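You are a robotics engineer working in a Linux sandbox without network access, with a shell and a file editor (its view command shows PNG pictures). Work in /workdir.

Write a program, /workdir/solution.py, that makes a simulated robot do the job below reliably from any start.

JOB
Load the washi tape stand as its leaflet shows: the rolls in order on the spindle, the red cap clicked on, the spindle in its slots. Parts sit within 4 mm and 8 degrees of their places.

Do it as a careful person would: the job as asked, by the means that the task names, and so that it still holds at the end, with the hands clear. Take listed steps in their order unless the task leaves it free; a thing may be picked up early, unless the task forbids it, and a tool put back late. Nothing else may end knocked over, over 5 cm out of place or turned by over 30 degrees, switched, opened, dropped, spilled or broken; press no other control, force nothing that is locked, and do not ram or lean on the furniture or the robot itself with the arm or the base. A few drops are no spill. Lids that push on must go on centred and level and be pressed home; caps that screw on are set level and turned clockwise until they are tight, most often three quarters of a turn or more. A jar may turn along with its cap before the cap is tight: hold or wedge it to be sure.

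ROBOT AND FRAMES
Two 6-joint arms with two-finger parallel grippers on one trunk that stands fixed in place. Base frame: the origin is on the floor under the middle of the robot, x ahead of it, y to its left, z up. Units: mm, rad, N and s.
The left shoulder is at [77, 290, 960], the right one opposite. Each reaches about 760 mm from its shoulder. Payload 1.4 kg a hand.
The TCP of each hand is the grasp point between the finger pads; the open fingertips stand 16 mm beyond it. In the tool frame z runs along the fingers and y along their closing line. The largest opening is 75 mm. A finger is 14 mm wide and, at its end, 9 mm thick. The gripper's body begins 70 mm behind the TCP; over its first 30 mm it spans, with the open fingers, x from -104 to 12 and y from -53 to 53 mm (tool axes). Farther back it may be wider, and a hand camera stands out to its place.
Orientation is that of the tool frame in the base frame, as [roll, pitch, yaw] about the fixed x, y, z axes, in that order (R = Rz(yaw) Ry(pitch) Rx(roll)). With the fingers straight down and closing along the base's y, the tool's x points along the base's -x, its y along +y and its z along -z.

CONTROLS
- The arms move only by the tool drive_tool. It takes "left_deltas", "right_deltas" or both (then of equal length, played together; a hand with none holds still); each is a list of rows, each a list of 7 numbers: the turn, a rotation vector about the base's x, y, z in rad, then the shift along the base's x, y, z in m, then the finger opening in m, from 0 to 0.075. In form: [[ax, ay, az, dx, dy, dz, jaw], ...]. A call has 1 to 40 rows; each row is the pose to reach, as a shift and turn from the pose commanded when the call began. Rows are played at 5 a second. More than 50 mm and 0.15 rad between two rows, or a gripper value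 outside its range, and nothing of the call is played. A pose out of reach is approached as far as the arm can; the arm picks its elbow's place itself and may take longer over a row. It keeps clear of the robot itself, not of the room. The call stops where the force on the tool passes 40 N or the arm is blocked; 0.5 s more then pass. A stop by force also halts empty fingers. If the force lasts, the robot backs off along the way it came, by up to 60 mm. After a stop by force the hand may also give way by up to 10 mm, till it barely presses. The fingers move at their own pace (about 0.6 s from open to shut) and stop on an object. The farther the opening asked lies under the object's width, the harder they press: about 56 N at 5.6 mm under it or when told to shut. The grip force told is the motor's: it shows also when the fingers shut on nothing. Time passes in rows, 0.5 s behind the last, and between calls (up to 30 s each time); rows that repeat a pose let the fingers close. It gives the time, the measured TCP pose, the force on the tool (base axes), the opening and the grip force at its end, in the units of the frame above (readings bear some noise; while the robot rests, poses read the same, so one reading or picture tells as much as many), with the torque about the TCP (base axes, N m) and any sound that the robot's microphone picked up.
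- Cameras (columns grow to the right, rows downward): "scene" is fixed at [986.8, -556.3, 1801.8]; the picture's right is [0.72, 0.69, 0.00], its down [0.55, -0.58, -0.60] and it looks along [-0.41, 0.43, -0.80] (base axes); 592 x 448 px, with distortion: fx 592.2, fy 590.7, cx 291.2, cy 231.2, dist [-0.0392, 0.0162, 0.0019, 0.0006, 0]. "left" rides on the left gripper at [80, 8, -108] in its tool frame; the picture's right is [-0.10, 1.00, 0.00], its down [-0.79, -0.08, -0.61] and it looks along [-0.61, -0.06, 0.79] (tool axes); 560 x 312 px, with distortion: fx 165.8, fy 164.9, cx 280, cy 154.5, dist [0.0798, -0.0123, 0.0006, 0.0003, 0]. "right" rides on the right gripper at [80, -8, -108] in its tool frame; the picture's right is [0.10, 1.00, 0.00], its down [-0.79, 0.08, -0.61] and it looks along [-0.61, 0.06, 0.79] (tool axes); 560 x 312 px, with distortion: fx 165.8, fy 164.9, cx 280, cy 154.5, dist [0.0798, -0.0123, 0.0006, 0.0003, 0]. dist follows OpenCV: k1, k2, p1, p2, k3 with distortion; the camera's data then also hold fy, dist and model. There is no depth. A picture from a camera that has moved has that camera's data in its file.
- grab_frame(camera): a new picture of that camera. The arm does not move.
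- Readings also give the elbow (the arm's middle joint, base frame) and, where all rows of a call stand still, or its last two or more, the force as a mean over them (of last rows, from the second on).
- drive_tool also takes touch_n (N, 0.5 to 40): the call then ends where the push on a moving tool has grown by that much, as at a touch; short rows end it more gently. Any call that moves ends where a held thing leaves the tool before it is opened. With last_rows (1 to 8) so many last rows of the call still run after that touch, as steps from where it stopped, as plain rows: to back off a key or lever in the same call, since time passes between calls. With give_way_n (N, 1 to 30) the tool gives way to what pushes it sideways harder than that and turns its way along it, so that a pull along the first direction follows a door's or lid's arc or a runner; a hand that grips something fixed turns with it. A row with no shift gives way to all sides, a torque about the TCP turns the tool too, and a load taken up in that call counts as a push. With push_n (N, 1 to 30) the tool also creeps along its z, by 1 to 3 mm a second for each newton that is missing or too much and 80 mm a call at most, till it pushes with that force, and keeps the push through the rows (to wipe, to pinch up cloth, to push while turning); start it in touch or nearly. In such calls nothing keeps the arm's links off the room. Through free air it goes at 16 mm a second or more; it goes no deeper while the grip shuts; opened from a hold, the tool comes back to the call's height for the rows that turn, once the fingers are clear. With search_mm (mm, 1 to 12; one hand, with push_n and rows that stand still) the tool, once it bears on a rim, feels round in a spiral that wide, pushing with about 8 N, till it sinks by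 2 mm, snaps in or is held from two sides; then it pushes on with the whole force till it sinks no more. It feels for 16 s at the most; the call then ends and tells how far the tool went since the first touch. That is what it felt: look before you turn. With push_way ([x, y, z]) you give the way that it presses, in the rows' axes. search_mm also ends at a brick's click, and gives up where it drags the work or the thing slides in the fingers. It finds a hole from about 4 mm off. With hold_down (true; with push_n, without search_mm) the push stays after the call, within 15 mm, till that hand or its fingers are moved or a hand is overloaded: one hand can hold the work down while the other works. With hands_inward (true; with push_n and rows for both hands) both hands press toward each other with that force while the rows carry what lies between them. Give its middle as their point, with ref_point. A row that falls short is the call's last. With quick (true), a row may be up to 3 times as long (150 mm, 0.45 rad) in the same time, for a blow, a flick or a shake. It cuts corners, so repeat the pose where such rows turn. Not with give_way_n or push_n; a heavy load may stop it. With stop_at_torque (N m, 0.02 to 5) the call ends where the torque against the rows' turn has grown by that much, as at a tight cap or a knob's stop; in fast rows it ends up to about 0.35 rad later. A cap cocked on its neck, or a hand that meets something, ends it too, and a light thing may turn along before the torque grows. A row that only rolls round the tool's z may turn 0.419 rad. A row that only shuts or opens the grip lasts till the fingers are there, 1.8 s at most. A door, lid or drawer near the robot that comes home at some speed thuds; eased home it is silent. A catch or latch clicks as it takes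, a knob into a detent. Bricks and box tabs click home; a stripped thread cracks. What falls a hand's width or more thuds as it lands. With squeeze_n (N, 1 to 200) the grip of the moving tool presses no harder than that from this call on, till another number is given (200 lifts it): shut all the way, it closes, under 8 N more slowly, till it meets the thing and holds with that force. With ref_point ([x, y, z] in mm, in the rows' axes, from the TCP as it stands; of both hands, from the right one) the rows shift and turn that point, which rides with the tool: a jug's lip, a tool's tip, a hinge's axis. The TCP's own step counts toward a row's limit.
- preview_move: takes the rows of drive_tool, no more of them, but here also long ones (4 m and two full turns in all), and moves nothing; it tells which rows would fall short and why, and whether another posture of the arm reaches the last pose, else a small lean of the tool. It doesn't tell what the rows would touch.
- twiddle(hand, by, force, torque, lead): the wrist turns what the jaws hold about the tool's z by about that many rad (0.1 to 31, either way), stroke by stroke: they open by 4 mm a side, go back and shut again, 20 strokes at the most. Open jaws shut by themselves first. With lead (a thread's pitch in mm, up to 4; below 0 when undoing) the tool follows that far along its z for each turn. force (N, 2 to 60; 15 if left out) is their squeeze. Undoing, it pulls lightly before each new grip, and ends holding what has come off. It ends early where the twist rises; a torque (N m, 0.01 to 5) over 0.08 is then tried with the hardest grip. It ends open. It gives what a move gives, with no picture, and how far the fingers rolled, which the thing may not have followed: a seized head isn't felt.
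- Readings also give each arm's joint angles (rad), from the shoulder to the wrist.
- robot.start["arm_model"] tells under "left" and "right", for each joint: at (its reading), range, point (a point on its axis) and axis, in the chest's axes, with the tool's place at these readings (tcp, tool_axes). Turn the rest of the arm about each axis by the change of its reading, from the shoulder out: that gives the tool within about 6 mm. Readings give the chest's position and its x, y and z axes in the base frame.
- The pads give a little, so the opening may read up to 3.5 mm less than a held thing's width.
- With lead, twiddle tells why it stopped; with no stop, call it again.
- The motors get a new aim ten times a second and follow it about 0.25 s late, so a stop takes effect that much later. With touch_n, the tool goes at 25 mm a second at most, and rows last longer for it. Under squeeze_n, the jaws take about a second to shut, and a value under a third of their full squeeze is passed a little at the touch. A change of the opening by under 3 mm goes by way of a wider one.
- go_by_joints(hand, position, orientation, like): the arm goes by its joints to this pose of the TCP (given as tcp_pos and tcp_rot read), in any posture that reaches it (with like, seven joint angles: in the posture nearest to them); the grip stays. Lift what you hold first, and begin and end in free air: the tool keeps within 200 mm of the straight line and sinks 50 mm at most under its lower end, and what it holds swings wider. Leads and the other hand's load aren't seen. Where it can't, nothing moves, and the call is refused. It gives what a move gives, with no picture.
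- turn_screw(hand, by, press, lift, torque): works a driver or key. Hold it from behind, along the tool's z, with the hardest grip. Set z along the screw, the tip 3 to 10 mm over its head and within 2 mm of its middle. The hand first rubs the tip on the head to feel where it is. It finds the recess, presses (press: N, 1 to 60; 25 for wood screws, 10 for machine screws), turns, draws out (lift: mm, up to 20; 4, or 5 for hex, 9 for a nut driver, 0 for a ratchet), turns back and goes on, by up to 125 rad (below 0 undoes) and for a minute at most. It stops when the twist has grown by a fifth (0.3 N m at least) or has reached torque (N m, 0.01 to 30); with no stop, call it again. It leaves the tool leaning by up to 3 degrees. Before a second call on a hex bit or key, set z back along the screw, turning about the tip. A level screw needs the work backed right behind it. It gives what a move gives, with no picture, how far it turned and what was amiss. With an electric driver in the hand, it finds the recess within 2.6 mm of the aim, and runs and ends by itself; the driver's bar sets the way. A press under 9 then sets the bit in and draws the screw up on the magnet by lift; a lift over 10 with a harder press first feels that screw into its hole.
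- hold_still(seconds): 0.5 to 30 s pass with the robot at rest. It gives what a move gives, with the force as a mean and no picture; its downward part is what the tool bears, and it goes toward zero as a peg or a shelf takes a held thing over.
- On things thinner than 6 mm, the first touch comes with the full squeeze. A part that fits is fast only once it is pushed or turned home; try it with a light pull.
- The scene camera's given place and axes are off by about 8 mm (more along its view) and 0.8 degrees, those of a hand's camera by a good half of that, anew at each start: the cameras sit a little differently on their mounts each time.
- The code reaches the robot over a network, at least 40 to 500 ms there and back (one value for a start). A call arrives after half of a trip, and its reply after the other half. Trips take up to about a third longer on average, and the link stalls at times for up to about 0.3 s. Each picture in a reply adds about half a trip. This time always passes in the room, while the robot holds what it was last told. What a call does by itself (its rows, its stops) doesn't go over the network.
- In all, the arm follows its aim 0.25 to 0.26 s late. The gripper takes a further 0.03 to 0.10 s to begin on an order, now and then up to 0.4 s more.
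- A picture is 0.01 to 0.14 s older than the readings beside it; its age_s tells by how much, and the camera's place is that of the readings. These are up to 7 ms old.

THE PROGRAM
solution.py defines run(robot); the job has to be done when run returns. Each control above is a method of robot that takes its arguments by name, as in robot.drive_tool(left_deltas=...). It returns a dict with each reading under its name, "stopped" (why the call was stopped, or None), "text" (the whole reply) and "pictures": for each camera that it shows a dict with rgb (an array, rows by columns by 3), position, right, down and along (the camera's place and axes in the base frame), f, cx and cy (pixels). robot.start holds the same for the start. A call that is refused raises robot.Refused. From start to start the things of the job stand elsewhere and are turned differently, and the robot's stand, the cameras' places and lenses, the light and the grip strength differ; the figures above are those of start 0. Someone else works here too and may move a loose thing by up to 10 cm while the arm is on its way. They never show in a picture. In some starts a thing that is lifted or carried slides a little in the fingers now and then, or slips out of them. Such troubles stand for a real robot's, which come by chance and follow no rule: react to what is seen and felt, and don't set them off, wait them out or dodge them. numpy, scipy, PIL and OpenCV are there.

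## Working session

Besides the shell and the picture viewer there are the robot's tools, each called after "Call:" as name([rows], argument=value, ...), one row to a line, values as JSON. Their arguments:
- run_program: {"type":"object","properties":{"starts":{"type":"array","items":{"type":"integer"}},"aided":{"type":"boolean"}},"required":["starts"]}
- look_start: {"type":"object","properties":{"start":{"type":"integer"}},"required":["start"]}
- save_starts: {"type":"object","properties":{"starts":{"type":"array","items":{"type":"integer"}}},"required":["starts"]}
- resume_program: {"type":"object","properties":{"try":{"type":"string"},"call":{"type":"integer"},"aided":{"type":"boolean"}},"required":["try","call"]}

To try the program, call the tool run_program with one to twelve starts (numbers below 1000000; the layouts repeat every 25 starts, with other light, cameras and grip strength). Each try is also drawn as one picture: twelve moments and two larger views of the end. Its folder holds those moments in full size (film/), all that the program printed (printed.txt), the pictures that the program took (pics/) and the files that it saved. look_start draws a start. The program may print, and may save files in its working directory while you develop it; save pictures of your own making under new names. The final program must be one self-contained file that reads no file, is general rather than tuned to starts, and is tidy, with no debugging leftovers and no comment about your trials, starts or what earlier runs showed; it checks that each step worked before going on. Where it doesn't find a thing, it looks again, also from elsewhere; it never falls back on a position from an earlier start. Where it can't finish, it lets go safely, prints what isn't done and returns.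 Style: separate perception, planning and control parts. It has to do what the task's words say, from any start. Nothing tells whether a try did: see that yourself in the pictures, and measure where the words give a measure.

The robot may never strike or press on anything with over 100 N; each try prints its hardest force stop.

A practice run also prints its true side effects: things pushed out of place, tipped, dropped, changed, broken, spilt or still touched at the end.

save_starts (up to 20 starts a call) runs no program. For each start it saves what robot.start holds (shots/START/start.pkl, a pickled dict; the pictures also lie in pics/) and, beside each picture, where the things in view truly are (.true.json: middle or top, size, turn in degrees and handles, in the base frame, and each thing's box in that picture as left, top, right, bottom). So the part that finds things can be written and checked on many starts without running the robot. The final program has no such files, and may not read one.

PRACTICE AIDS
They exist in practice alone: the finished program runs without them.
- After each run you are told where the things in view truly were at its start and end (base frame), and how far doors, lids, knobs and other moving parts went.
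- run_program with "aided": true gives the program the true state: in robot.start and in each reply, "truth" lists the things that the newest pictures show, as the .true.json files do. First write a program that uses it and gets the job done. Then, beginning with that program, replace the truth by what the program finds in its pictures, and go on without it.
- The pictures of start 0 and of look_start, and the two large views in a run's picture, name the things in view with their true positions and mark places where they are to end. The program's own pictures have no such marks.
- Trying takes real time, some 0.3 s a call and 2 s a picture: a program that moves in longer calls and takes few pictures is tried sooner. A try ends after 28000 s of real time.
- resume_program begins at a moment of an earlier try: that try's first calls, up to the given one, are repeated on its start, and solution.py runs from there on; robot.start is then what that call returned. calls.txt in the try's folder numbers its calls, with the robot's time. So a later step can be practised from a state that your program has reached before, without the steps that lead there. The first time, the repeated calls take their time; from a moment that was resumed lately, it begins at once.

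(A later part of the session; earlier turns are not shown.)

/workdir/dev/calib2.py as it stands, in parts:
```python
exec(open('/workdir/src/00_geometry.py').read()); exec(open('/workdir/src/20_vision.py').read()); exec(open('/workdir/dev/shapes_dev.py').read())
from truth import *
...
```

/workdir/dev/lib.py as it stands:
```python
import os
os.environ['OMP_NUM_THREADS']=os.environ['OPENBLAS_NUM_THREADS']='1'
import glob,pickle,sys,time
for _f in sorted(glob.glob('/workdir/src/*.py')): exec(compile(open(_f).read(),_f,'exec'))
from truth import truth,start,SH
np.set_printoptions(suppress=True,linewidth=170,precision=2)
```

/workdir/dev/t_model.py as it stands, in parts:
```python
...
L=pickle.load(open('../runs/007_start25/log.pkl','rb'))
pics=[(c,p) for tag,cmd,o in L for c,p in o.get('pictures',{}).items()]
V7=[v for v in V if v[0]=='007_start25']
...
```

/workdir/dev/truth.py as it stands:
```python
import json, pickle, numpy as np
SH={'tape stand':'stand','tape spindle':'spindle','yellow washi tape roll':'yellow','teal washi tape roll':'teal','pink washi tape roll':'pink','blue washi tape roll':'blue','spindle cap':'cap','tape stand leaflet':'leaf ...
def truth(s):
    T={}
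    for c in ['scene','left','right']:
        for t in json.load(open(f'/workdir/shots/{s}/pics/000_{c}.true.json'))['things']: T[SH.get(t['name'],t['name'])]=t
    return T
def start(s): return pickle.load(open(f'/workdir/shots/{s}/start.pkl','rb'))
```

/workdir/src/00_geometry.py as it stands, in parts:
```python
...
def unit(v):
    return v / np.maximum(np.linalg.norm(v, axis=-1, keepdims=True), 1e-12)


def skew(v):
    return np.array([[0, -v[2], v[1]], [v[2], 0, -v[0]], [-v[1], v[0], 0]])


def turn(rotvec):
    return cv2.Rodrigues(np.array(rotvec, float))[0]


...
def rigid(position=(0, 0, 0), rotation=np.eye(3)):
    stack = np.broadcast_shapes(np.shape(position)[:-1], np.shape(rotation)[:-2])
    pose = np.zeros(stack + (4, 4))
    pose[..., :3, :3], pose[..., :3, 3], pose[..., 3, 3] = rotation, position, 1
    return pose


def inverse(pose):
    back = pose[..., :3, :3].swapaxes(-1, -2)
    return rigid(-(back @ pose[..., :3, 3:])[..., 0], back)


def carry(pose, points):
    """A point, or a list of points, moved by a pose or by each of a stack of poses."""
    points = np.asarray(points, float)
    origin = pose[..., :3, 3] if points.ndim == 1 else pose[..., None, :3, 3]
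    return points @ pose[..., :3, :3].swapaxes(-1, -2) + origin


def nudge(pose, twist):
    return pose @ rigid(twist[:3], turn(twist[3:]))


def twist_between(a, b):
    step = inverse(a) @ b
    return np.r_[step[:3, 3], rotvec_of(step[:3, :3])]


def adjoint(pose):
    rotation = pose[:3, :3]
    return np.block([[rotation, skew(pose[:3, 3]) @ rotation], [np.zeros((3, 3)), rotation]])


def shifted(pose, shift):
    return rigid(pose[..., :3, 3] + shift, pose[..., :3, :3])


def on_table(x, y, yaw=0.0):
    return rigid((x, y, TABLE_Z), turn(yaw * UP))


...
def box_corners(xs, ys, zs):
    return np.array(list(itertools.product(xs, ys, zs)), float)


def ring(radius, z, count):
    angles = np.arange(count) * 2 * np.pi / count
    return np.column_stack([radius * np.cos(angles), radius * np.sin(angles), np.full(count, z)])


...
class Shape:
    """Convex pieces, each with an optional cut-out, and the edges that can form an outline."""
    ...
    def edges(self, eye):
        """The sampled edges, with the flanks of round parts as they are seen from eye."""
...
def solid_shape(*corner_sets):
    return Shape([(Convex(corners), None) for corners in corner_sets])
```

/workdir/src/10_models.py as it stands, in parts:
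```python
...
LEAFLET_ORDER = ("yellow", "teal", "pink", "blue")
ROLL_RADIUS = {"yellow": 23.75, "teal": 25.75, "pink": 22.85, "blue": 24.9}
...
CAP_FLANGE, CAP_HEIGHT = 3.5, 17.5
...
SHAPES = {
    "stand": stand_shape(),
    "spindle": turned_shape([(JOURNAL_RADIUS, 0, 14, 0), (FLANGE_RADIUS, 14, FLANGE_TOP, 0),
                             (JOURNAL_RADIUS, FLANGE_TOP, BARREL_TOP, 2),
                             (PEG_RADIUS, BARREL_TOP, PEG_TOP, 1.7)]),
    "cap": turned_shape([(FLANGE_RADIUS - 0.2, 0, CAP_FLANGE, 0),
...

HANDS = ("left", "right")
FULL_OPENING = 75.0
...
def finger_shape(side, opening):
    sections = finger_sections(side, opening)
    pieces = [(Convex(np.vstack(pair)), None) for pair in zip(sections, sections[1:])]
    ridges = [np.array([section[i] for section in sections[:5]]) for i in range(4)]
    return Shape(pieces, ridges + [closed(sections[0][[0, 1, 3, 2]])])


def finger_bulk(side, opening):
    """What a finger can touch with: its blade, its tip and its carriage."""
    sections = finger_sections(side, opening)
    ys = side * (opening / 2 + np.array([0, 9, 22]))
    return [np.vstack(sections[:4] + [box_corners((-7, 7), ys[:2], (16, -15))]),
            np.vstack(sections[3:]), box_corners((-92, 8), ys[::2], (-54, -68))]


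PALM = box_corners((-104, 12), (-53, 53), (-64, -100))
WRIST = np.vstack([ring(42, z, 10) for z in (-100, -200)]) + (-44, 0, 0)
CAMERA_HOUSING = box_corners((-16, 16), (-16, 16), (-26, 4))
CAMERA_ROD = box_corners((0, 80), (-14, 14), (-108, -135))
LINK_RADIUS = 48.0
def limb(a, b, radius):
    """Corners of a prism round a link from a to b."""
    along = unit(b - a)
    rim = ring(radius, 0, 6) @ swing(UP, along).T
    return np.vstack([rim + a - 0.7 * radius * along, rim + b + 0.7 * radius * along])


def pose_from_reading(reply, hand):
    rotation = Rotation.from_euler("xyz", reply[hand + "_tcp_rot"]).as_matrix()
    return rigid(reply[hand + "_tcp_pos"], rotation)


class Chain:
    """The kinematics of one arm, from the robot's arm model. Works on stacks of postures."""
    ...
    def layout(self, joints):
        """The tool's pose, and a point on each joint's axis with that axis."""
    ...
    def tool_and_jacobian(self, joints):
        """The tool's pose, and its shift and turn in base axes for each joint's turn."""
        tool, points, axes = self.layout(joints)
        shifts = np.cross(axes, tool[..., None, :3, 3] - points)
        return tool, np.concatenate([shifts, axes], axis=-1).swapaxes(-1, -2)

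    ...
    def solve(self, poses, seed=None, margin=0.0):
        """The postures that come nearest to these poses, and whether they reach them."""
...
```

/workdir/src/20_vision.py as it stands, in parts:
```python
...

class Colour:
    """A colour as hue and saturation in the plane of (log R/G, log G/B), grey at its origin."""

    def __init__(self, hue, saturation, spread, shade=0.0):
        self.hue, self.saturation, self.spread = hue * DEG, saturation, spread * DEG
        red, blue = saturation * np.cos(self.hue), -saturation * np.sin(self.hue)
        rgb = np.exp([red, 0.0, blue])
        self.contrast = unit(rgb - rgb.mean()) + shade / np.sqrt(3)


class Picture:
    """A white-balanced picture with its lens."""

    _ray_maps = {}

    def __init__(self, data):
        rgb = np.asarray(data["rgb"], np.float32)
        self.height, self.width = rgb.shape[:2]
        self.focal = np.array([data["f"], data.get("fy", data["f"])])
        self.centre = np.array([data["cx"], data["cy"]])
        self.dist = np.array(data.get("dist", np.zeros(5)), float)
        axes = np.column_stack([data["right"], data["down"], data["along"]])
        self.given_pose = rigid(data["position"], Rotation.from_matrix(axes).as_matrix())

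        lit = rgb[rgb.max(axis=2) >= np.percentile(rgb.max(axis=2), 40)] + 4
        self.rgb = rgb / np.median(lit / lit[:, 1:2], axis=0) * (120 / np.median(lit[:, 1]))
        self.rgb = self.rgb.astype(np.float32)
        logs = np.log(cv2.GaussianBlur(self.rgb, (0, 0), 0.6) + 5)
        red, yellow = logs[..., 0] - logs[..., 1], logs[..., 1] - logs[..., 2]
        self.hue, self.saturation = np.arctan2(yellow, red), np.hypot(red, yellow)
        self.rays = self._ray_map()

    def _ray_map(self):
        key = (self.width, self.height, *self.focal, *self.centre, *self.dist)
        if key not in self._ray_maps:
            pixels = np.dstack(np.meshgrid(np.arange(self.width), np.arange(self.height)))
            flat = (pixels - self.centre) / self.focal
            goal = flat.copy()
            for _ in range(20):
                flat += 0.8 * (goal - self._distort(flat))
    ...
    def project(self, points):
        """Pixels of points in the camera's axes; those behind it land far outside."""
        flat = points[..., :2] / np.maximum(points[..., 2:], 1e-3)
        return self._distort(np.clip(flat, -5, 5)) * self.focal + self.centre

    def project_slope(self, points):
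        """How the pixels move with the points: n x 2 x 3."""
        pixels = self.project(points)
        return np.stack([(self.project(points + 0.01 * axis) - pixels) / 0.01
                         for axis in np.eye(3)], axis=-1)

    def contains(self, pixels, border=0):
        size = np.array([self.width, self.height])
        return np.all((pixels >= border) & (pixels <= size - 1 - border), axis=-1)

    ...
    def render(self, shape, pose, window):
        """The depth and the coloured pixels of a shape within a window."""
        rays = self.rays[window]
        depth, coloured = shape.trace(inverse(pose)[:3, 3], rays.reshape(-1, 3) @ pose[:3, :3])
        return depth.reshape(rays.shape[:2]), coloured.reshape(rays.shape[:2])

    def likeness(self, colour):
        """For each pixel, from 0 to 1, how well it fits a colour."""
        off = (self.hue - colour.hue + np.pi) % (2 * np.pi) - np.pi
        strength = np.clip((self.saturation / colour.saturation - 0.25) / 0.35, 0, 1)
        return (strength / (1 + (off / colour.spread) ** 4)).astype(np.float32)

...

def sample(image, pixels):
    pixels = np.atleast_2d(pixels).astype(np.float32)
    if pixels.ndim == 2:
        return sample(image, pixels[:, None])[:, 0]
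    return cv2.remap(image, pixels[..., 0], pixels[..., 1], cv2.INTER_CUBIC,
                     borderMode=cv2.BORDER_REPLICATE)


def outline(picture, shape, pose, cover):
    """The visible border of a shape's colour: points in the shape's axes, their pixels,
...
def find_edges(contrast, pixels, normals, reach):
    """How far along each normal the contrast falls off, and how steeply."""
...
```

View /workdir/dev/z.png

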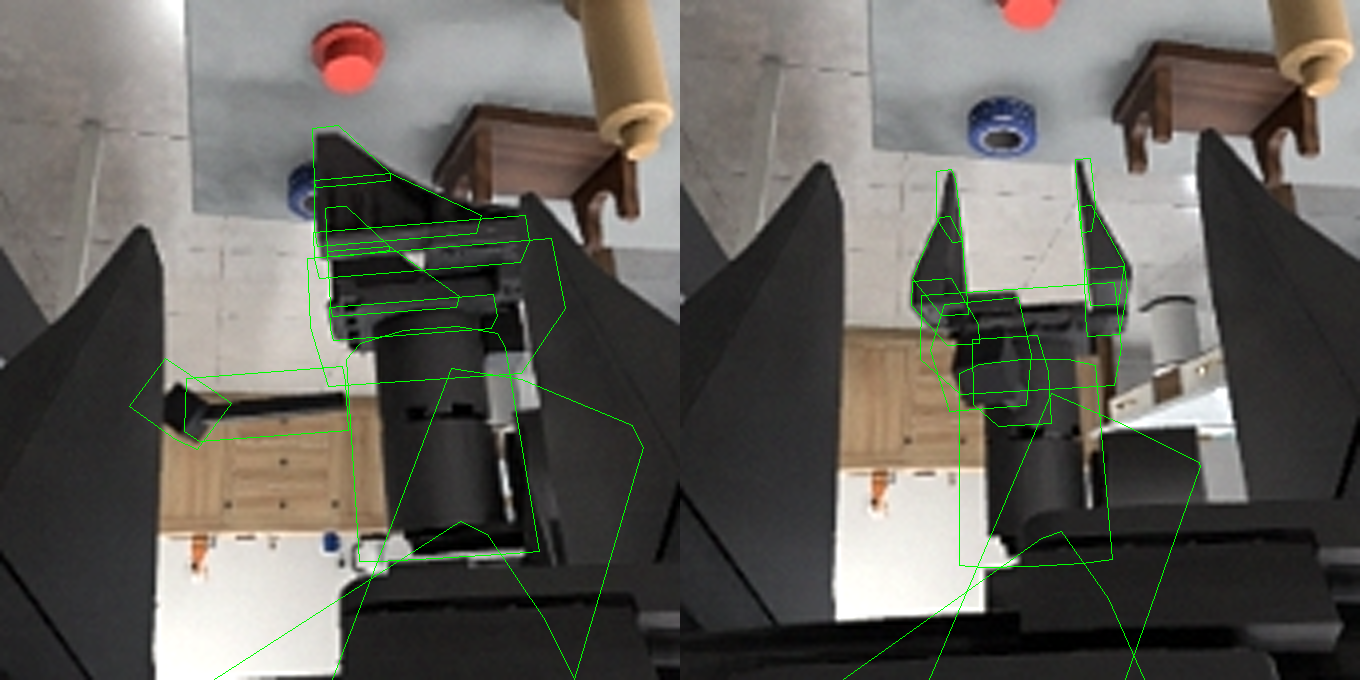

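```bash
cd /workdir && python3 - <<'E'
p='/workdir/src/10_models.py'; s=open(p).read()
s=s.replace("ring(42, z, 10)","ring(36, z, 10)").replace("box_corners((-16, 16), (-16, 16), (-26, 4))","box_corners((-13, 13), (-13, 13), (-24, 1))").replace("box_corners((0, 80), (-14, 14), (-108, -135))","box_corners((-10, 80), (-12, 12), (-112, -130))")
open(p,'w').write(s)
p='/workdir/src/20_vision.py'; s=open(p).read()
a=s.index('class Colour:'); b=s.index('class Picture:')
s=s[:a]+'''class Colour:
    """A colour as hue and saturation in the plane of (log R/G, log G/B), grey at its origin."""

    def __init__(self, hue, saturation, spread, shade=0.0):
        self.hue, self.saturation, self.spread = hue * DEG, saturation, spread * DEG
        red, blue = saturation * np.cos(self.hue), -saturation * np.sin(self.hue)
        rgb = np.exp([red, 0.0, blue])
        self.weights = (unit(rgb - rgb.mean()) + shade / np.sqrt(3)).astype(np.float32)

    def likeness(self, picture, window):
        """For each pixel, from 0 to 1, how well it fits the colour."""
        off = (picture.hue[window] - self.hue + np.pi) % (2 * np.pi) - np.pi
        strength = np.clip((picture.saturation[window] / self.saturation - 0.25) / 0.35, 0, 1)
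        return (strength / (1 + (off / self.spread) ** 4)).astype(np.float32)

    def contrast(self, picture):
        """A one-channel picture in which a thing of this colour is brighter than its ground."""
        return picture.rgb @ self.weights


class Black:
    """The colour of the fingers."""

    def likeness(self, picture, window):
        return np.clip((85 - picture.rgb[window].max(axis=2)) / 30, 0, 1)

    def contrast(self, picture):
        return -picture.rgb.mean(axis=2)


COLOURS = {
    "stand": Colour(34, 0.30, 15, shade=-0.3), "spindle": Colour(58, 0.34, 10),
    "cap": Colour(6, 0.85, 11), "yellow": Colour(81, 0.68, 10), "teal": Colour(178, 0.78, 22),
    "pink": Colour(-24, 0.35, 16), "blue": Colour(-113, 0.50, 20),
}
WHOLE = (slice(None), slice(None))


'''+s[b:]
a=s.index('    def likeness(self, colour):'); b=s.index('def sample(')
s=s[:a]+'''    def cover(self, solids, window):
        """A depth picture of some (shape, pose) pairs, filled in within a window."""
        depth = np.full((self.height, self.width), np.inf)
        for shape, pose in solids:
            part = tuple(slice(max(a.start, b.start), min(a.stop, b.stop))
                         for a, b in zip(window, self.window(shape, pose)))
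            if depth[part].size:
                depth[part] = np.minimum(depth[part], self.render(shape, pose, part)[0])
        return depth


'''+s[b:]
s+='''

class Match:
    """A shape fitted to a picture, starting from a pose in the camera's axes and its covariance.

    pose is the result. information and gradient tell what the edges say about a twist from it.
    in_view is the share of the shape that nothing known hides; quality runs from 0 to 1."""

    def __init__(self, picture, shape, colour, pose, covariance, solids):
        self.picture, self.shape, self.colour = picture, shape, colour
        self.expected, self.covariance, self.pose = pose, covariance, pose
        self.in_view = self.quality = self.pixels = 0.0
        self.information, self.gradient = np.zeros((6, 6)), np.zeros(6)
        middle = carry(pose, shape.middle)
        self.distance = np.linalg.norm(middle)
        if middle[2] < 0.3 * self.distance:
            return
        self.gate = int(min(60, 3 + 3.5 * np.sqrt(np.linalg.eigvalsh(self._pixel_spread()[1])[-1])))
        self.cover = picture.cover(solids, picture.window(shape, pose, self.gate + 8))
        self._judge_colour()

    def _pixel_spread(self):
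        """How the shape's middle moves in the picture with a twist, and its covariance there."""
        middle = carry(self.pose, self.shape.middle)
        slope = self.picture.project_slope(middle[None])[0] @ self.pose[:3, :3]
        slope = np.hstack([slope, -slope @ skew(self.shape.middle)])
        return slope, slope @ self.covariance @ slope.T + np.eye(2)

    def _judge_colour(self):
        """How much more of the colour there is inside the outline than round it."""
        window = self.picture.window(self.shape, self.pose, 6)
        if not self.cover[window].size:
            self.in_view = self.pixels = 0.0
            return 0.0
        depth, coloured = self.picture.render(self.shape, self.pose, window)
        inside = coloured & (self.cover[window] > depth - 2)
        self.pixels = inside.sum()
        framed = self.picture.contains(self.picture.project(carry(self.pose, self.shape.corners)))
        self.in_view = framed.mean() * self.pixels / max(1, coloured.sum())
        if self.pixels < 12:
            return 0.0
        away = cv2.distanceTransform((~coloured).astype(np.uint8), cv2.DIST_L2, 3)
        around = (away > 1.5) & (away < 6) & np.isinf(self.cover[window])
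        likeness = self.colour.likeness(self.picture, window)
        return likeness[inside].mean() - likeness[around].sum() / (around.sum() + 10)

    def slide(self):
        """Move the shape onto the patch of its colour that fits best within the gate."""
        window = self.picture.window(self.shape, self.pose, self.gate)
        if not self.cover[window].size:
            return 0.0
        depth, coloured = self.picture.render(self.shape, self.pose, window)
        if coloured.sum() < 12:
            return 0.0
        rows, columns = np.nonzero(coloured)
        box = slice(rows.min(), rows.max() + 1), slice(columns.min(), columns.max() + 1)
        front = np.where(coloured, depth, np.median(depth[coloured])) - 2
        evidence = (self.colour.likeness(self.picture, window) - 0.35) * (self.cover[window] > front)
        evidence = np.pad(evidence.astype(np.float32), self.gate)
        evidence = evidence[box[0].start:box[0].stop + 2 * self.gate,
                            box[1].start:box[1].stop + 2 * self.gate]
        scores = cv2.matchTemplate(evidence, coloured[box].astype(np.float32), cv2.TM_CCORR)
        scores /= max(self.pixels, 0.3 * coloured.sum())
        steps = np.arange(-self.gate, self.gate + 1)
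        shifts = np.dstack(np.meshgrid(steps, steps))
        slope, spread = self._pixel_spread()
        scores -= 0.006 * np.einsum("rci,ij,rcj->rc", shifts, np.linalg.inv(spread), shifts)
        shift = shifts.reshape(-1, 2)[scores.argmax()]
        self.pose = nudge(self.pose, self.covariance @ slope.T @ np.linalg.solve(spread, shift))
        return scores.max()

    def refine(self, reaches=(5, 4, 3, 2, 2)):
        """Fit the outline to the picture's edges."""
        contrast, support = self.colour.contrast(self.picture), 0.0
        for reach in reaches:
            points, pixels, normals, lengths, slopes = outline(
                self.picture, self.shape, self.pose, self.cover)
            if len(points) < 8:
                return self
            offsets, strengths = find_edges(contrast, pixels, normals, reach)
            sharp = np.clip(strengths / max(np.percentile(strengths, 75), 1e-3), 0, 1) ** 2
            weights = (np.minimum(lengths, 2.5) / 2 * sharp * (strengths > 1.5)
                       / (1 + (4 * offsets / reach) ** 2) ** 2 / 0.4 ** 2)
            support = np.average((strengths > 1.5) & (np.abs(offsets) < 1.0), weights=lengths)
            self._weigh(points, normals, slopes, offsets, weights)
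            known = twist_between(self.expected, self.pose)
            gain = self.covariance @ np.linalg.inv(np.eye(6) + self.information @ self.covariance)
            step = gain @ (self.gradient + self.information @ known) - known
            self.pose = nudge(self.pose, step)
            self.gradient = self.gradient - self.information @ step
        self.quality = max(0.0, self._judge_colour()) * support
        return self

    def _weigh(self, points, normals, slopes, offsets, weights):
        """The normal equations, less what a swollen or shifted outline could explain as well."""
        pull = np.einsum("ni,nij->nj", normals, slopes)
        rows = np.column_stack([pull, np.cross(points, pull), np.ones(len(points)), normals])
        swell = np.hypot(0.15, 0.15 * self.picture.focal[0] / self.distance)
        normal = rows.T @ (rows * weights[:, None])
        normal[6:, 6:] += np.diag(1 / np.array([swell, 0.2, 0.2]) ** 2)
        gradient = rows.T @ (weights * offsets)
        share = normal[:6, 6:] @ np.linalg.inv(normal[6:, 6:])
        self.information = normal[:6, :6] - share @ normal[6:, :6]
        self.gradient = gradient[:6] - share @ gradient[6:]

    def fit(self):
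        if self.pixels >= 12:
            self.slide()
            self.refine()
        return self

    def surprise(self):
        """The squared Mahalanobis distance of the result from what was expected."""
        twist = twist_between(self.expected, self.pose)
        return twist @ np.linalg.solve(self.covariance + 1e-9 * np.eye(6), twist)
'''
open(p,'w').write(s)
E
cat > src/30_tracker.py <<'E'


# ======================================================================================
# Perception: where everything is
# ======================================================================================

def spread(shift, tilt, spin=None):
    """A twist's covariance from the standard deviations of its shift and of its turn (degrees)."""
    turning = np.array([tilt, tilt, tilt if spin is None else spin]) * DEG
    return np.diag(np.r_[np.broadcast_to(shift, 3), turning] ** 2)


def spread_on_table(pose, shift, yaw):
    """The covariance of a thing that rests on the table at about this pose."""
    to_own_axes = adjoint(rigid(rotation=pose[:3, :3].T))
    return to_own_axes @ spread((shift, shift, 0.3), 0.3, yaw) @ to_own_axes.T


class Tracker:
    """A Kalman filter over a tree of frames: the tools, the cameras and the parts.

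    The state of a tool is the error of its arm's joint readings. That of any other
    frame is its pose in the frame that it rides on."""

    JOINT_ERROR = np.array([0.02, 0.03, 0.03, 0.04, 0.04, 0.04])
    JOINT_DRIFT = np.array([0.003, 0.004, 0.004, 0.006, 0.006, 0.006])
    GOOD_MATCH = 0.22

    def __init__(self, start, chains):
        self.chains = chains
        frames = [*HANDS, *(hand + " camera" for hand in HANDS), "scene camera", *SHAPES]
        self.slots = {name: slice(6 * i, 6 * i + 6) for i, name in enumerate(frames)}
        self.covariance = np.zeros((6 * len(frames), 6 * len(frames)))
        self.parent, self.local = {}, {}
        self.joints, self.errors, self.openings, self.given_mounts = {}, {}, {}, {}
        for hand in HANDS:
            tool = pose_from_reading(start, hand)
            self.joints[hand] = chains[hand].solve(tool, chains[hand].rest)[0]
            self.errors[hand] = np.zeros(6)
            self.openings[hand] = start[hand + "_gripper_width"]
            self.covariance[self.slots[hand], self.slots[hand]] = np.diag(self.JOINT_ERROR ** 2)
            self.given_mounts[hand] = inverse(tool) @ Picture(start["pictures"][hand]).given_pose
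            self.put(hand + " camera", hand, self.given_mounts[hand], spread(5, 0.5))
        self.put("scene camera", None, Picture(start["pictures"]["scene"]).given_pose,
                 spread((10, 10, 20), 1.0))

    # ---- the tree of frames

    def put(self, name, parent, local, covariance):
        """Start a frame anew."""
        slot = self.slots[name]
        self.parent[name], self.local[name] = parent, local
        self.covariance[slot, :] = self.covariance[:, slot] = 0
        self.covariance[slot, slot] = covariance

    def loosen(self, name, covariance):
        self.covariance[self.slots[name], self.slots[name]] += covariance

    def forget(self, name):
        for frame in self.riders(name):
            del self.parent[frame], self.local[frame]

    def knows(self, name):
        return name in self.local

    def parts(self):
        return [name for name in SHAPES if self.knows(name)]

    def riders(self, name):
        """A part and the parts that ride on it."""
        return [part for part in self.parts() if name in (part, self.parent[part])]

    def _locate(self, name):
        """A frame's pose in the base frame, and how its twist follows from the state."""
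        slope = np.zeros((6, len(self.covariance)))
        if name is None:
            return np.eye(4), slope
        if name in HANDS:
            pose, jacobian = self.chains[name].tool_and_jacobian(self.joints[name] + self.errors[name])
            slope[:, self.slots[name]] = adjoint(rigid(rotation=pose[:3, :3].T)) @ jacobian
            return pose, slope
        pose, slope = self._locate(self.parent[name])
        slope = adjoint(inverse(self.local[name])) @ slope
        slope[:, self.slots[name]] += np.eye(6)
        return pose @ self.local[name], slope

    def _relate(self, name, frame):
        (pose, slope), (origin, origin_slope) = self._locate(name), self._locate(frame)
        relative = inverse(origin) @ pose
        return relative, slope - adjoint(inverse(relative)) @ origin_slope

    def pose(self, name, frame=None):
        return self._relate(name, frame)[0]

    def doubt(self, name, frame=None):
        """The covariance of a frame's pose as seen from another."""
        slope = self._relate(name, frame)[1]
        return slope @ self.covariance @ slope.T

    # ---- readings

    def arm_moved(self, hand, tool, opening=None):
        joints = self.chains[hand].solve(tool, self.joints[hand])[0]
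        way = np.abs(joints - self.joints[hand]).max()
        self.loosen(hand, np.diag(self.JOINT_DRIFT ** 2) * min(1.5, way / 0.5))
        self.joints[hand] = joints
        if opening is not None:
            self.openings[hand] = opening

    def measure(self, name, frame, pose, information, gradient=np.zeros(6)):
        """Take in a measurement of one frame's pose in another."""
        total = np.zeros(len(self.covariance))
        for _ in range(3):
            expected, slope = self._relate(name, frame)
            miss = twist_between(expected, pose) + slope @ total
            across = self.covariance @ slope.T
            gain = across @ np.linalg.inv(np.eye(6) + information @ slope @ across)
            step = gain @ (gradient + information @ miss) - total
            total += step
            for hand in HANDS:
                self.errors[hand] = self.errors[hand] + step[self.slots[hand]]
            for other in self.local:
                self.local[other] = nudge(self.local[other], step[self.slots[other]])
        self.covariance -= gain @ information @ across.T
        self.covariance = (self.covariance + self.covariance.T) / 2

    # ---- pictures

    def robot_solids(self, camera):
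        """The arms as (shape, frame) pairs, without the housing of the camera that looks."""
        solids = []
        for hand in HANDS:
            points = self.chains[hand].layout(self.joints[hand] + self.errors[hand])[1]
            solids += [(finger_shape(side, self.openings[hand]), hand) for side in (-1, 1)]
            solids += [(solid_shape(finger_bulk(side, self.openings[hand])[-1]), hand)
                       for side in (-1, 1)]
            solids += [(solid_shape(PALM), hand), (solid_shape(WRIST), hand)]
            if camera != hand + " camera":
                solids += [(solid_shape(CAMERA_ROD), hand),
                           (solid_shape(CAMERA_HOUSING), hand + " camera")]
                solids += [(solid_shape(limb(points[i], points[i + 1], LINK_RADIUS)), None)
                           for i in range(4)]
        return solids

    def calibrate_mount(self, hand, picture):
        """Find how a hand's camera truly sits, from the fingers in its picture."""
        camera = hand + " camera"
        fingers = [finger_shape(side, self.openings[hand]) for side in (-1, 1)]
        shape = Shape(fingers[0].pieces + fingers[1].pieces)
        shape.lines = fingers[0].lines + fingers[1].lines
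        match = Match(picture, shape, Black(), self.pose(hand, camera), self.doubt(hand, camera), [])
        match.slide_by_edges()
        match.refine()
        self.measure(hand, camera, match.pose, match.information, match.gradient)
        return match


class View:
    """One picture, tied to the tracker's frames."""

    def __init__(self, tracker, source, data):
        self.tracker, self.camera, self.picture = tracker, source + " camera", Picture(data)
        if source in HANDS:
            tracker.arm_moved(source, self.picture.given_pose @ inverse(tracker.given_mounts[source]))
        self.robot = tracker.robot_solids(self.camera)
        self.matches = {}

    def solids(self, leave_out=()):
        to_camera = inverse(self.tracker.pose(self.camera))
        parts = [(SHAPES[name], name) for name in self.tracker.parts() if name not in leave_out]
        frames = {frame for _, frame in self.robot + parts}
        poses = {frame: to_camera @ self.tracker.pose(frame) for frame in frames}
        return [(shape, poses[frame]) for shape, frame in self.robot + parts]

    def match(self, name):
        return Match(self.picture, SHAPES[name], COLOURS[name], self.tracker.pose(name, self.camera),
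                     self.tracker.doubt(name, self.camera), self.solids([name]))

    def follow(self, names):
        """Update the parts that show where they are expected. Gives their names."""
        seen = []
        for name in names:
            match = self.matches[name] = self.match(name).fit()
            if match.quality > Tracker.GOOD_MATCH and match.in_view > 0.15 and match.surprise() < 30:
                self.tracker.measure(name, self.camera, match.pose, match.information, match.gradient)
                seen.append(name)
        return seen
E
python3 - <<'E'
p='/workdir/src/20_vision.py'; s=open(p).read()
s=s.replace('''    def refine(self, reaches''','''    def slide_by_edges(self):
        """Move the shape to where the contrast across its outline is greatest within the gate."""
        _, pixels, normals, _, _ = outline(self.picture, self.shape, self.pose, self.cover)
        contrast = self.colour.contrast(self.picture)
        steps = np.arange(-self.gate, self.gate + 1)
        shifts = np.dstack(np.meshgrid(steps, steps)).reshape(-1, 1, 2)
        fall = (sample(contrast, shifts + pixels - 1.5 * normals)
                - sample(contrast, shifts + pixels + 1.5 * normals))
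        self._shift(shifts[np.clip(fall, -40, 40).sum(axis=1).argmax(), 0])

    def _shift(self, shift):
        slope, spread = self._pixel_spread()
        self.pose = nudge(self.pose, self.covariance @ slope.T @ np.linalg.solve(spread, shift))

    def refine(self, reaches''')
s=s.replace('''        slope, spread = self._pixel_spread()
        scores -= 0.006 * np.einsum("rci,ij,rcj->rc", shifts, np.linalg.inv(spread), shifts)
        shift = shifts.reshape(-1, 2)[scores.argmax()]
        self.pose = nudge(self.pose, self.covariance @ slope.T @ np.linalg.solve(spread, shift))
''','''        tightness = np.linalg.inv(self._pixel_spread()[1])
        scores -= 0.006 * np.einsum("rci,ij,rcj->rc", shifts, tightness, shifts)
        self._shift(shifts.reshape(-1, 2)[scores.argmax()])
''')
open(p,'w').write(s)
E
cat > dev/t_track.py <<'E'
from lib import *
for s in map(int,sys.argv[1:]):
    st=start(s); T=truth(s); t0=time.time()
    tr=Tracker(st,{h:Chain(st,h) for h in HANDS})
    for n in SHAPES:
        if n in T:
            p=on_table(*T[n]['centre'][:2],np.radians(T[n]['yaw']) if n=='stand' else 0); tr.put(n,None,p,spread_on_table(p,10,5))
    o=''
    for h in HANDS:
        m=tr.calibrate_mount(h,Picture(st['pictures'][h])); o+=f" m{m.quality:.2f}/{m.surprise():.0f}"
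    for c in ('scene','left','right'):
        v=View(tr,c,st['pictures'][c]); seen=v.follow([n for n in('teal','cap','blue','yellow','pink','spindle','stand') if tr.knows(n)])
        o+=' | '+' '.join(f"{n[:2]}{m.quality*100:.0f}"+('' if n in seen else f'!v{m.in_view:.1f}s{m.surprise():.0f}') for n,m in v.matches.items())
    e=np.array([tr.pose(n)[:2,3]-T[n]['centre'][:2] for n in tr.parts()])
    print(s,o,'err %.1f'%np.abs(e).max(),'%.1fs'%(time.time()-t0))
E
cd dev && python3 t_track.py $(seq 0 29)
```

```text
0  m0.53/2 m0.57/2 | te96 ca99 bl99 ye89 pi100 sp98 st93 | te0!v0.0s0 ca96 bl83 ye42 pi93 sp77 st84 | te92 ca95 bl87 ye0!v0.1s0 pi99 sp96 st74 err 4.3 4.0s
1  m0.52/7 m0.53/3 | te98 ca37 bl98 ye97 pi99 sp80 st93 | te95 ca93 bl85 ye80 pi0!v0.0s0 sp92 st85 | te86 ca95 bl94 ye0!v0.0s0 pi89 sp95 st60 err 1.8 3.5s
2  m0.56/1 m0.56/3 | te98 ca89 bl92 ye95 pi98 sp95 st41 | te97 ca85 bl79 ye95 pi88 sp91 st63 | te92 ca82!v0.1s1 bl97 ye83 pi89 sp0!v0.0s0 st88 err 2.2 2.4s
3  m0.51/1 m0.56/1 | te98 ca98 bl98 ye96 pi98 sp97 st92 | te88 ca92 bl86 ye90 pi87 sp89 st73 | te89 ca98 bl95 ye89 pi98 sp0!v0.0s0 st77 err 3.9 2.9s
4  m0.54/5 m0.58/5 | te96 ca100 bl96 ye96 pi94 sp94 st95 | te98 ca85 bl95 ye66 pi77 sp92 st75 | te98 ca0!v0.0s0 bl0!v0.1s0 ye76 pi59 sp78 st91 err 7.3 2.6s
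5  m0.54/1 m0.57/2 | te96 ca98 bl97 ye92 pi98 sp85 st89 | te0!v0.2s0 ca95 bl62 ye0!v0.1s0 pi64 sp85 st53 | te28 ca6!v1.0s20 bl2!v1.0s0 ye2!v1.0s4 pi1!v1.0s3 sp0!v1.0s8 st8!v0.5s7 err 3.9 2.7s
6  m0.55/2 m0.55/2 | te97 ca97 bl96 ye86 pi97 sp95 st86 | te89 ca94 bl69 ye58 pi71 sp94 st76 | te91 ca0!v0.0s0 bl94 ye66 pi60 sp94 st71 err 6.1 2.5s
7  m0.56/2 m0.53/3 | te97 ca99 bl43 ye95 pi99 sp87 st90 | te87 ca73 bl83 ye97 pi75 sp85 st40 | te88 ca99 bl96 ye90 pi77 sp94 st63 err 3.9 3.4s
8  m0.52/3 m0.46/0 | te98 ca98 bl93 ye98 pi99 sp97 st88 | te94 ca80 bl83 ye48 pi65 sp91 st16!v0.8s1 | te90 ca90 bl94 ye62 pi65 sp95 st59 err 4.4 2.5s
9  m0.58/4 m0.59/2 | te97 ca99 bl89 ye94 pi99 sp98 st91 | te95 ca79 bl75 ye66 pi80 sp96 st85 | te0!v0.0s0 ca90 bl91 ye57 pi74 sp90 st84 err 6.2 2.7s
10  m0.60/5 m0.59/1 | te97 ca98 bl98 ye92 pi94 sp98 st90 | te94 ca93 bl82 ye0!v0.0s0 pi91 sp89 st69 | te91 ca94 bl98 ye61 pi79 sp93 st81 err 5.2 3.2s
11  m0.55/3 m0.58/1 | te96 ca100 bl96 ye98 pi97 sp96 st91 | te33 ca97 bl87 ye59 pi93 sp91 st71 | te0!v0.0s0 ca94 bl77 ye61 pi98 sp84 st81 err 5.4 2.7s
12  m0.56/1 m0.60/1 | te98 ca99 bl96 ye96 pi97 sp97 st90 | te36 ca94 bl77 ye66 pi93 sp93 st75 | te0!v0.6s1 ca94 bl73 ye0!v0.0s0 pi76 sp95 st83 err 2.4 3.1s
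13  m0.49/1 m0.65/7 | te98 ca87 bl98 ye97 pi97 sp84 st82 | te0!v0.0s0 ca94 bl58 ye70 pi91 sp94 st90 | te92 ca92 bl81 ye0!v0.0s0 pi95 sp77!v0.1s0 st71 err 4.4 2.7s
14  m0.59/3 m0.59/3 | te95 ca94 bl84 ye86 pi94 sp94 st74 | te82 ca89 bl0!v0.0s0 ye93 pi85 sp0!v0.0s0 st71 | te0!v0.0s0 ca98 bl74 ye94 pi79 sp93 st88 err 3.1 2.6s
15  m0.51/1 m0.56/1 | te97 ca98 bl94 ye95 pi99 sp98 st93 | te80 ca89 bl57 ye0!v0.0s0 pi88 sp85 st53 | te93 ca96 bl91 ye84 pi97 sp0!v0.0s0 st61 err 4.1 3.1s
16  m0.53/10 m0.53/1 | te96 ca98 bl56 ye94 pi88 sp89 st91 | te97 ca99 bl86 ye97 pi96 sp96 st83 | te93 ca98 bl97 ye96 pi99 sp98 st84 err 2.8 2.6s
17  m0.58/2 m0.56/2 | te98 ca98 bl97 ye97 pi99 sp98 st91 | te86 ca91 bl81 ye77 pi90 sp89 st54 | te93 ca96 bl94 ye94 pi87 sp95 st84 err 3.6 2.9s
18  m0.55/3 m0.59/4 | te97 ca97 bl97 ye96 pi99 sp97 st91 | te94 ca91 bl88 ye82 pi97 sp94 st80 | te89 ca98 bl0!v0.0s0 ye81 pi86 sp0!v0.0s0 st84 err 2.0 2.6s
19  m0.56/2 m0.62/1 | te97 ca98 bl98 ye97 pi98 sp97 st88 | te71 ca90 bl73 ye58 pi70 sp91 st78 | te93 ca0!v0.0s0 bl49 ye90 pi0!v0.0s0 sp96 st56 err 3.9 3.1s
20  m0.59/2 m0.58/4 | te91 ca95 bl90 ye81 pi85 sp92 st79 | te88 ca96 bl0!v0.0s0 ye0!v0.0s0 pi93 sp0!v0.0s0 st77 | te63 ca96 bl89 ye91 pi98 sp99 st78 err 6.0 2.7s
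21  m0.52/3 m0.59/3 | te97 ca99 bl95 ye92 pi93 sp98 st91 | te88 ca95 bl0!v0.0s0 ye85 pi74 sp96 st78 | te97 ca97 bl72 ye83 pi81 sp97 st84 err 3.6 2.7s
22  m0.55/3 m0.56/1 | te97 ca99 bl98 ye96 pi99 sp98 st89 | te97 ca98 bl81 ye93 pi92 sp86 st86 | te93 ca99 bl0!v0.0s0 ye86 pi86 sp92 st82 err 6.4 2.7s
23  m0.58/2 m0.65/2 | te97 ca99 bl84 ye94 pi97 sp96 st92 | te95 ca97 bl78 ye71 pi0!v0.0s0 sp0!v0.0s0 st86 | te92 ca0!v0.0s0 bl90 ye76 pi76 sp92 st86 err 6.3 3.3s
24  m0.56/1 m0.57/0 | te94 ca97 bl92 ye87 pi95 sp97 st91 | te95 ca0!v0.0s0 bl86 ye90 pi85 sp76 st79 | te93 ca95 bl73 ye96 pi80 sp96 st0!v0.0s0 err 2.0 2.6s
25  m0.53/5 m0.61/0 | te98 ca99 bl98 ye98 pi98 sp97 st93 | te0!v0.0s0 ca99 bl93 ye65 pi94 sp87 st86 | te90 ca93 bl81 ye0!v0.0s0 pi98 sp93 st73 err 2.2 2.8s
26  m0.48/1 m0.53/1 | te98 ca42 bl97 ye95 pi99 sp78 st91 | te77 ca89 bl79 ye68 pi0!v0.0s0 sp84 st85 | te60 ca94 bl81 ye0!v0.0s0 pi66 sp91 st48 err 2.2 2.8s
27  m0.63/1 m0.56/6 | te100 ca95 bl89 ye94 pi99 sp90 st39 | te91 ca51 bl78 ye90 pi82 sp84 st19!v1.0s0 | te81 ca97 bl82 ye78 pi77 sp0!v0.0s0 st85 err 2.4 3.2s
28  m0.50/5 m0.59/2 | te99 ca98 bl98 ye98 pi99 sp97 st88 | te88 ca79 bl78 ye85 pi80 sp81 st68 | te97 ca0!v0.0s0 bl0!v0.0s0 ye81 pi95 sp89 st74 err 3.6 2.0s
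29  m0.57/2 m0.61/1 | te98 ca98 bl98 ye97 pi100 sp97 st87 | te97 ca85 bl76 ye65 pi79 sp85 st57 | te96 ca98 bl97 ye72 pi73 sp91 st84 err 4.8 2.2s
```

```bash
cd /workdir && python3 - <<'E'
p='/workdir/src/10_models.py'; s=open(p).read()
s=s.replace('''HANDS = ("left", "right")''','''def on_side(height, sag):
    return rigid(height * UP, turn((np.pi / 2 + sag * DEG) * Y))


# How each part can rest on the table, the usual way first, and at how many headings to try it.
RESTS = {
    "stand": [(np.eye(4), np.arange(0, 180, 20))],
    "spindle": [(np.eye(4), [0]), (on_side(21.3, 4.5), np.arange(0, 360, 20))],
    "cap": [(np.eye(4), [0]), (rigid(CAP_HEIGHT * UP, turn(np.pi * X)), [0]),
            (on_side(19.7, 23), np.arange(0, 360, 30))],
    **{name: [(np.eye(4), [0]), (on_side(ROLL_RADIUS[name], 0), np.arange(0, 180, 20))]
       for name in LEAFLET_ORDER},
}

HANDS = ("left", "right")''')
open(p,'w').write(s)
p='/workdir/src/30_tracker.py'; s=open(p).read()
a=s.index('    def follow(self, names):')
s=s[:a]+'''    def follow(self, names):
        """Update the parts that show where they are expected, the clearest first.
        Gives their names."""
        self.matches = {name: self.match(name).fit() for name in names}
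        seen = []
        for name in sorted(names, key=lambda n: -self.matches[n].quality * self.matches[n].in_view):
            match = self.matches[name]
            if seen and not (match.good() and self._agrees(name, match)):
                match = self.matches[name] = self.match(name).fit()
            if match.good() and self._agrees(name, match):
                self.tracker.measure(name, self.camera, match.pose, match.information, match.gradient)
                seen.append(name)
        return seen

    def _agrees(self, name, match):
        miss = twist_between(self.tracker.pose(name, self.camera), match.pose)
        miss += np.linalg.solve(match.information + np.linalg.inv(spread(10, 5)), match.gradient)
        doubt = self.tracker.doubt(name, self.camera)
        return miss @ np.linalg.solve(np.eye(6) + match.information @ doubt,
                                      match.information @ miss) < 30

    def patches(self, name):
        """Where the patches of a part's colour would be if they were that part on the table."""
        shape, camera = SHAPES[name], self.tracker.pose(self.camera)
        mask = (COLOURS[name].likeness(self.picture, WHOLE) > 0.45).astype(np.uint8)
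        mask = cv2.morphologyEx(mask, cv2.MORPH_CLOSE, np.ones((3, 3), np.uint8))
        _, _, sizes, middles = cv2.connectedComponentsWithStats(mask)
        for area, middle in zip(sizes[1:, cv2.CC_STAT_AREA], middles[1:].round().astype(int)):
            ray = camera[:3, :3] @ self.picture.rays[middle[1], middle[0]]
            if ray[2] > -0.15 or area < 12:
                continue
            reach = (TABLE_Z + min(shape.middle[2], 35) - camera[2, 3]) / ray[2]
            place = camera[:3, 3] + reach * ray
            scale = self.picture.focal[0] / (reach * self.picture.rays[middle[1], middle[0], 2])
            share = area / (np.pi * (shape.radius * scale) ** 2)
            if reach > 0 and 0.04 < share < 2 and 150 < place[0] < 900 and abs(place[1]) < 600:
                yield camera[:3, 3], ray

    def search(self, name, tumbled=False):
        """Every sighting of a part on the table, as (quality, pose) pairs."""
        shape, camera = SHAPES[name], self.tracker.pose(self.camera)
        solids, sightings = self.solids(self.tracker.riders(name)), []
        for eye, ray in self.patches(name):
            for rest, headings in RESTS[name][:None if tumbled else 1]:
                trials = []
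                for heading in headings:
                    pose = on_table(0, 0, heading * DEG) @ rest
                    middle = carry(pose, shape.middle)
                    pose = shifted(pose, eye + ray * (middle[2] - eye[2]) / ray[2] - middle)
                    doubt = spread_on_table(pose, 0.2 * shape.radius, 10) + spread(3, 1.5)
                    trials.append(Match(self.picture, shape, COLOURS[name], inverse(camera) @ pose,
                                        doubt, solids))
                trials = [match for match in trials if match.in_view > 0.3]
                scores = [match.slide() for match in trials]
                for index in np.argsort(scores)[::-1][:2]:
                    if scores[index] > 0.2 and trials[index].refine().good():
                        sightings.append((trials[index].quality * min(1, 0.4 + trials[index].in_view),
                                          settled(name, camera @ trials[index].pose, rest)))
        return sightings
'''
s=s.replace('''    GOOD_MATCH = 0.22
''','')
s=s.replace('''class Tracker:''','''def settled(name, pose, rest):
    """The pose in this way of resting on the table that lies nearest to a measured one."""
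    heading = (pose[:3, :3] @ rest[:3, :3].T)[:2, 0]
    result = on_table(0, 0, np.arctan2(heading[1], heading[0])) @ rest
    gap = carry(pose, SHAPES[name].middle) - carry(result, SHAPES[name].middle)
    return shifted(result, gap * (1, 1, 0))


class Tracker:''')
open(p,'w').write(s)
p='/workdir/src/20_vision.py'; s=open(p).read()
a=s.index('    def surprise(self):')
s=s[:a]+'''    def good(self):
        return self.quality > 0.35 and self.in_view > 0.15
'''
open(p,'w').write(s)
E
cat > dev/t_search.py <<'E'
from lib import *
for s in map(int,sys.argv[1:]):
    st=start(s); T=truth(s); t0=time.time()
    tr=Tracker(st,{h:Chain(st,h) for h in HANDS})
    for h in HANDS: tr.calibrate_mount(h,Picture(st['pictures'][h]))
    o=''
    for c in ('scene','left','right'):
        v=View(tr,c,st['pictures'][c]); o+=' |'
        for n in SHAPES:
            S=v.search(n)
            good=[q for q,p in S if np.linalg.norm(p[:2,3]-T[n]['centre'][:2])<45]
            bad=[(q,p) for q,p in S if np.linalg.norm(p[:2,3]-T[n]['centre'][:2])>=45]
            o+=f" {n[:2]}{max(good+[0])*100:.0f}"+''.join(f"!{q*100:.0f}({p[0,3]:.0f},{p[1,3]:.0f})" for q,p in bad if q>.4)
    print(s,o,'%.1fs'%(time.time()-t0),flush=True)
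E
cd dev && (python3 t_search.py $(seq 0 14) > a.txt & python3 t_search.py $(seq 15 29) > b.txt; wait; cat a.txt b.txt)
```

```text
0  | st92 sp97 ca99 ye89 te93 pi100 bl95 | st70 sp76 ca94 ye0 te0 pi91 bl72 | st74 sp96 ca94 ye0 te92 pi99 bl86 11.9s
1  | st93 sp81 ca0 ye98 te98 pi99 bl98 | st84 sp90 ca91 ye75 te93 pi0 bl84 | st63 sp96 ca99 ye0 te88 pi97 bl92 8.9s
2  | st0 sp96 ca92 ye0!98(377,-228) te97 pi98 bl94 | st65 sp91 ca83 ye94 te95 pi87 bl64 | st84 sp0 ca0 ye83 te90 pi85 bl96 8.3s
3  | st90 sp96 ca96 ye96 te98 pi99 bl96 | st0 sp91 ca92 ye94 te87 pi84 bl84 | st77 sp0 ca99 ye89 te88 pi98 bl94 9.1s
4  | st95 sp93 ca99 ye96 te97 pi90 bl93 | st60 sp0!70(487,-137) ca81 ye55 te97 pi0!63(532,-80) bl94 | st0!60(412,29) sp68 ca0 ye0 te86 pi0 bl0 8.9s
5  | st89 sp84 ca98 ye79 te96 pi98 bl97 | st0 sp89 ca96 ye0 te0 pi66 bl64 | st0 sp87 ca0!96(352,43) ye0!77(429,66) te0 pi0!58(604,65) bl0!67(509,155) 6.7s
6  | st86 sp95 ca97 ye85 te97 pi97 bl97 | st0 sp93 ca92 ye39 te74 pi61 bl61 | st0 sp84 ca0 ye0 te61 pi0 bl0!58(502,145) 8.0s
7  | st84 sp84 ca98 ye94 te97 pi98 bl0 | st0 sp84 ca77 ye91 te0!76(604,-216) pi0 bl86 | st0 sp93 ca96 ye95 te88 pi76 bl93 7.4s
8  | st82 sp95 ca97 ye96 te98 pi99 bl90 | st0 sp88 ca72 ye43 te85 pi55 bl82 | st0 sp93 ca73 ye61 te91 pi59 bl90 8.1s
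9  | st89 sp96 ca98 ye91 te96 pi99 bl80 | st48 sp91 ca77 ye0!50(641,13) te56 pi69 bl76 | st86 sp90 ca95 ye47 te0 pi76 bl90 8.7s
10  | st88 sp98 ca98 ye91 te98 pi94 bl98 | st68 sp92 ca92 ye0 te91 pi80 bl82 | st0 sp92 ca68 ye49 te83 pi67 bl98 9.1s
11  | st67 sp90 ca96 ye94 te86 pi97 bl80 | st0 sp93 ca98 ye59 te0 pi96 bl86 | st41 sp56 ca73 ye0 te0 pi86 bl51 8.4s
12  | st91 sp97 ca99 ye97 te99 pi99 bl97 | st41 sp87 ca0!73(456,-93) ye65 te0 pi0 bl83 | st82 sp0!94(407,50) ca93 ye0 te0 pi0!73(558,134) bl0!67(597,32) 7.5s
13  | st83 sp84 ca0 ye97 te98 pi95 bl98 | st91 sp89 ca95 ye71 te0 pi97 bl71 | st70 sp0 ca86 ye0 te85 pi95 bl68 8.6s
14  | st75 sp94 ca93 ye82 te93 pi93 bl91 | st70 sp0 ca88!42(562,-549) ye81 te83 pi82 bl0 | st44 sp0!59(582,242) ca57 ye77 te0 pi74 bl54 7.1s
15  | st94 sp98 ca99 ye97 te97 pi99 bl94 | st0 sp79 ca76 ye0 te0 pi83 bl0 | st0 sp0 ca89 ye69 te92 pi97 bl86 10.0s
16  | st91 sp90 ca98 ye95 te96 pi84 bl0 | st79 sp96 ca99 ye97 te97 pi94 bl85 | st82 sp97 ca98 ye92 te92 pi87 bl96 9.6s
17  | st93 sp98 ca99 ye98 te99 pi99 bl98 | st0 sp86 ca87!51(807,-335) ye76 te88 pi76 bl81 | st85 sp95 ca95 ye94 te93 pi83 bl95 7.1s
18  | st89 sp97 ca96 ye96 te97 pi99 bl95 | st73 sp94 ca89 ye83 te93 pi96 bl86 | st84 sp0 ca98 ye79 te87 pi85 bl0 8.4s
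19  | st85 sp97 ca97 ye96 te97 pi98 bl98 | st77 sp88 ca88 ye57 te65 pi71 bl71 | st0 sp72 ca0 ye88 te88 pi0 bl51 10.3s
20  | st79 sp88 ca94 ye76 te90 pi85 bl86 | st71 sp0 ca95 ye0 te90 pi95 bl0 | st71 sp97 ca89 ye88 te0!46(677,-94) pi97 bl91 6.5s
21  | st88 sp97 ca97 ye84 te97 pi87 bl93 | st77 sp95 ca94 ye83 te88 pi72 bl0 | st0!55(528,-104) sp0 ca0 ye0!46(451,86) te0!45(396,-128) pi0 bl0 9.3s
22  | st90 sp97 ca97 ye94 te97 pi99 bl96 | st0 sp0!56(527,-26) ca99 ye89 te80 pi90 bl82 | st65 sp92 ca0 ye94 te93 pi93 bl0 9.6s
23  | st87 sp95 ca98 ye92 te96 pi96 bl84 | st81 sp0 ca98 ye82 te0!80(566,-263) pi0 bl0!75(600,-165) | st84 sp0!92(642,-14) ca0 ye0!77(665,115) te92 pi0!81(577,71) bl89 9.7s
24  | st93 sp97 ca98 ye86 te95 pi95 bl94 | st77 sp0 ca0 ye88 te92 pi84 bl82 | st0 sp94 ca94 ye94 te93 pi78 bl0 7.5s
25  | st93 sp97 ca99 ye98 te98 pi98 bl98 | st73 sp86 ca96 ye56 te0 pi94 bl86 | st74 sp94 ca93 ye0 te91 pi98 bl78 9.0s
26  | st91 sp80 ca0 ye95 te98 pi99 bl97 | st82 sp82 ca86 ye63 te69 pi0 bl73 | st0 sp93 ca97 ye0 te65 pi64 bl82 7.9s
27  | st0 sp92 ca96 ye80 te64 pi74 bl91 | st0 sp81 ca0 ye89 te89 pi71 bl76 | st81 sp0 ca96 ye79!55(390,-604) te81 pi76 bl82 7.8s
28  | st86 sp97 ca99 ye97 te99 pi99 bl98 | st0 sp86 ca78 ye95 te86 pi77 bl75 | st69 sp90 ca0 ye85 te96 pi92 bl0 8.6s
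29  | st85 sp96 ca97 ye95 te98 pi99 bl98 | st0 sp0!66(480,-132) ca78 ye46 te72 pi0!71(524,-73) bl76 | st0 sp82 ca0!85(353,134) ye0 te78 pi0 bl0!58(297,2) 7.1s
```

```bash
cd /workdir/dev && python3 -c "
from truth import *
print(truth(2)['yellow'], truth(14).keys())" && python3 -m cProfile -s tottime t_track.py 0 1 2>&1 | head -30 | cut -c1-150
```

```text
{'name': 'yellow washi tape roll', 'centre': [348.0, -184.0, 737.0], 'size': [47.0, 47.0, 15.0], 'yaw': 150.0, 'tilt': 0, 'foot_top_z': [730.0, 745.0], 'box': [191, 103, 220, 129]} dict_keys(['stand', 'spindle', 'yellow', 'teal', 'pink', 'blue', 'cap', 'yellow pen cup', 'carousel foot', 'bearing ring', 'blue pen cup', 'carousel knob', 'teal pen cup', 'red pen cup', 'carousel turntable'])
         573716 function calls (558170 primitive calls) in 2.031 seconds

   Ordered by: internal time

   ncalls  tottime  percall  cumtime  percall filename:lineno(function)
       83    0.538    0.006    0.576    0.007 20_vision.py:78(_distort)
      956    0.140    0.000    0.140    0.000 {method 'reduce' of 'numpy.ufunc' objects}
        4    0.111    0.028    0.751    0.188 20_vision.py:67(_ray_map)
      260    0.062    0.000    0.073    0.000 00_geometry.py:117(crossing)
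    64/61    0.060    0.001    0.064    0.001 {built-in method _imp.create_dynamic}
        4    0.058    0.015    0.963    0.241 20_vision.py:50(__init__)
      363    0.052    0.000    0.052    0.000 {built-in method marshal.loads}
       54    0.043    0.001    0.092    0.002 00_geometry.py:153(_sample)
      119    0.038    0.000    0.038    0.000 shape_base.py:380(stack)
       45    0.034    0.001    0.034    0.001 {built-in method builtins.compile}
       17    0.030    0.002    0.030    0.002 {method 'partition' of 'numpy.ndarray' objects}
        5    0.026    0.005    0.026    0.005 _shape_base_impl.py:676(dstack)
     1586    0.022    0.000    0.043    0.000 _linalg.py:2623(norm)
      718    0.021    0.000    0.021    0.000 {method 'read' of '_io.BufferedReader' objects}
       17    0.020    0.001    0.020    0.001 {remap}
     1854    0.017    0.000    0.030    0.000 _docscrape.py:67(read_to_condition)
       29    0.017    0.001    0.031    0.001 00_geometry.py:111(__init__)
    64/26    0.016    0.000    0.407    0.016 {built-in method _imp.exec_dynamic}
        1    0.015    0.015    0.045    0.045 20_vision.py:254(slide_by_edges)
       26    0.013    0.000    0.087    0.003 00_geometry.py:173(trace)
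      239    0.012    0.000    0.012    0.000 {built-in method builtins.eval}
     2042    0.012    0.000    0.012    0.000 {built-in method posix.stat}
      720    0.012    0.000    0.012    0.000 {built-in method _io.open_code}
  697/112    0.012    0.000    0.031    0.000 _parser.py:511(_parse)
       47    0.012    0.000    0.038    0.001 00_geometry.py:23(unit)
```

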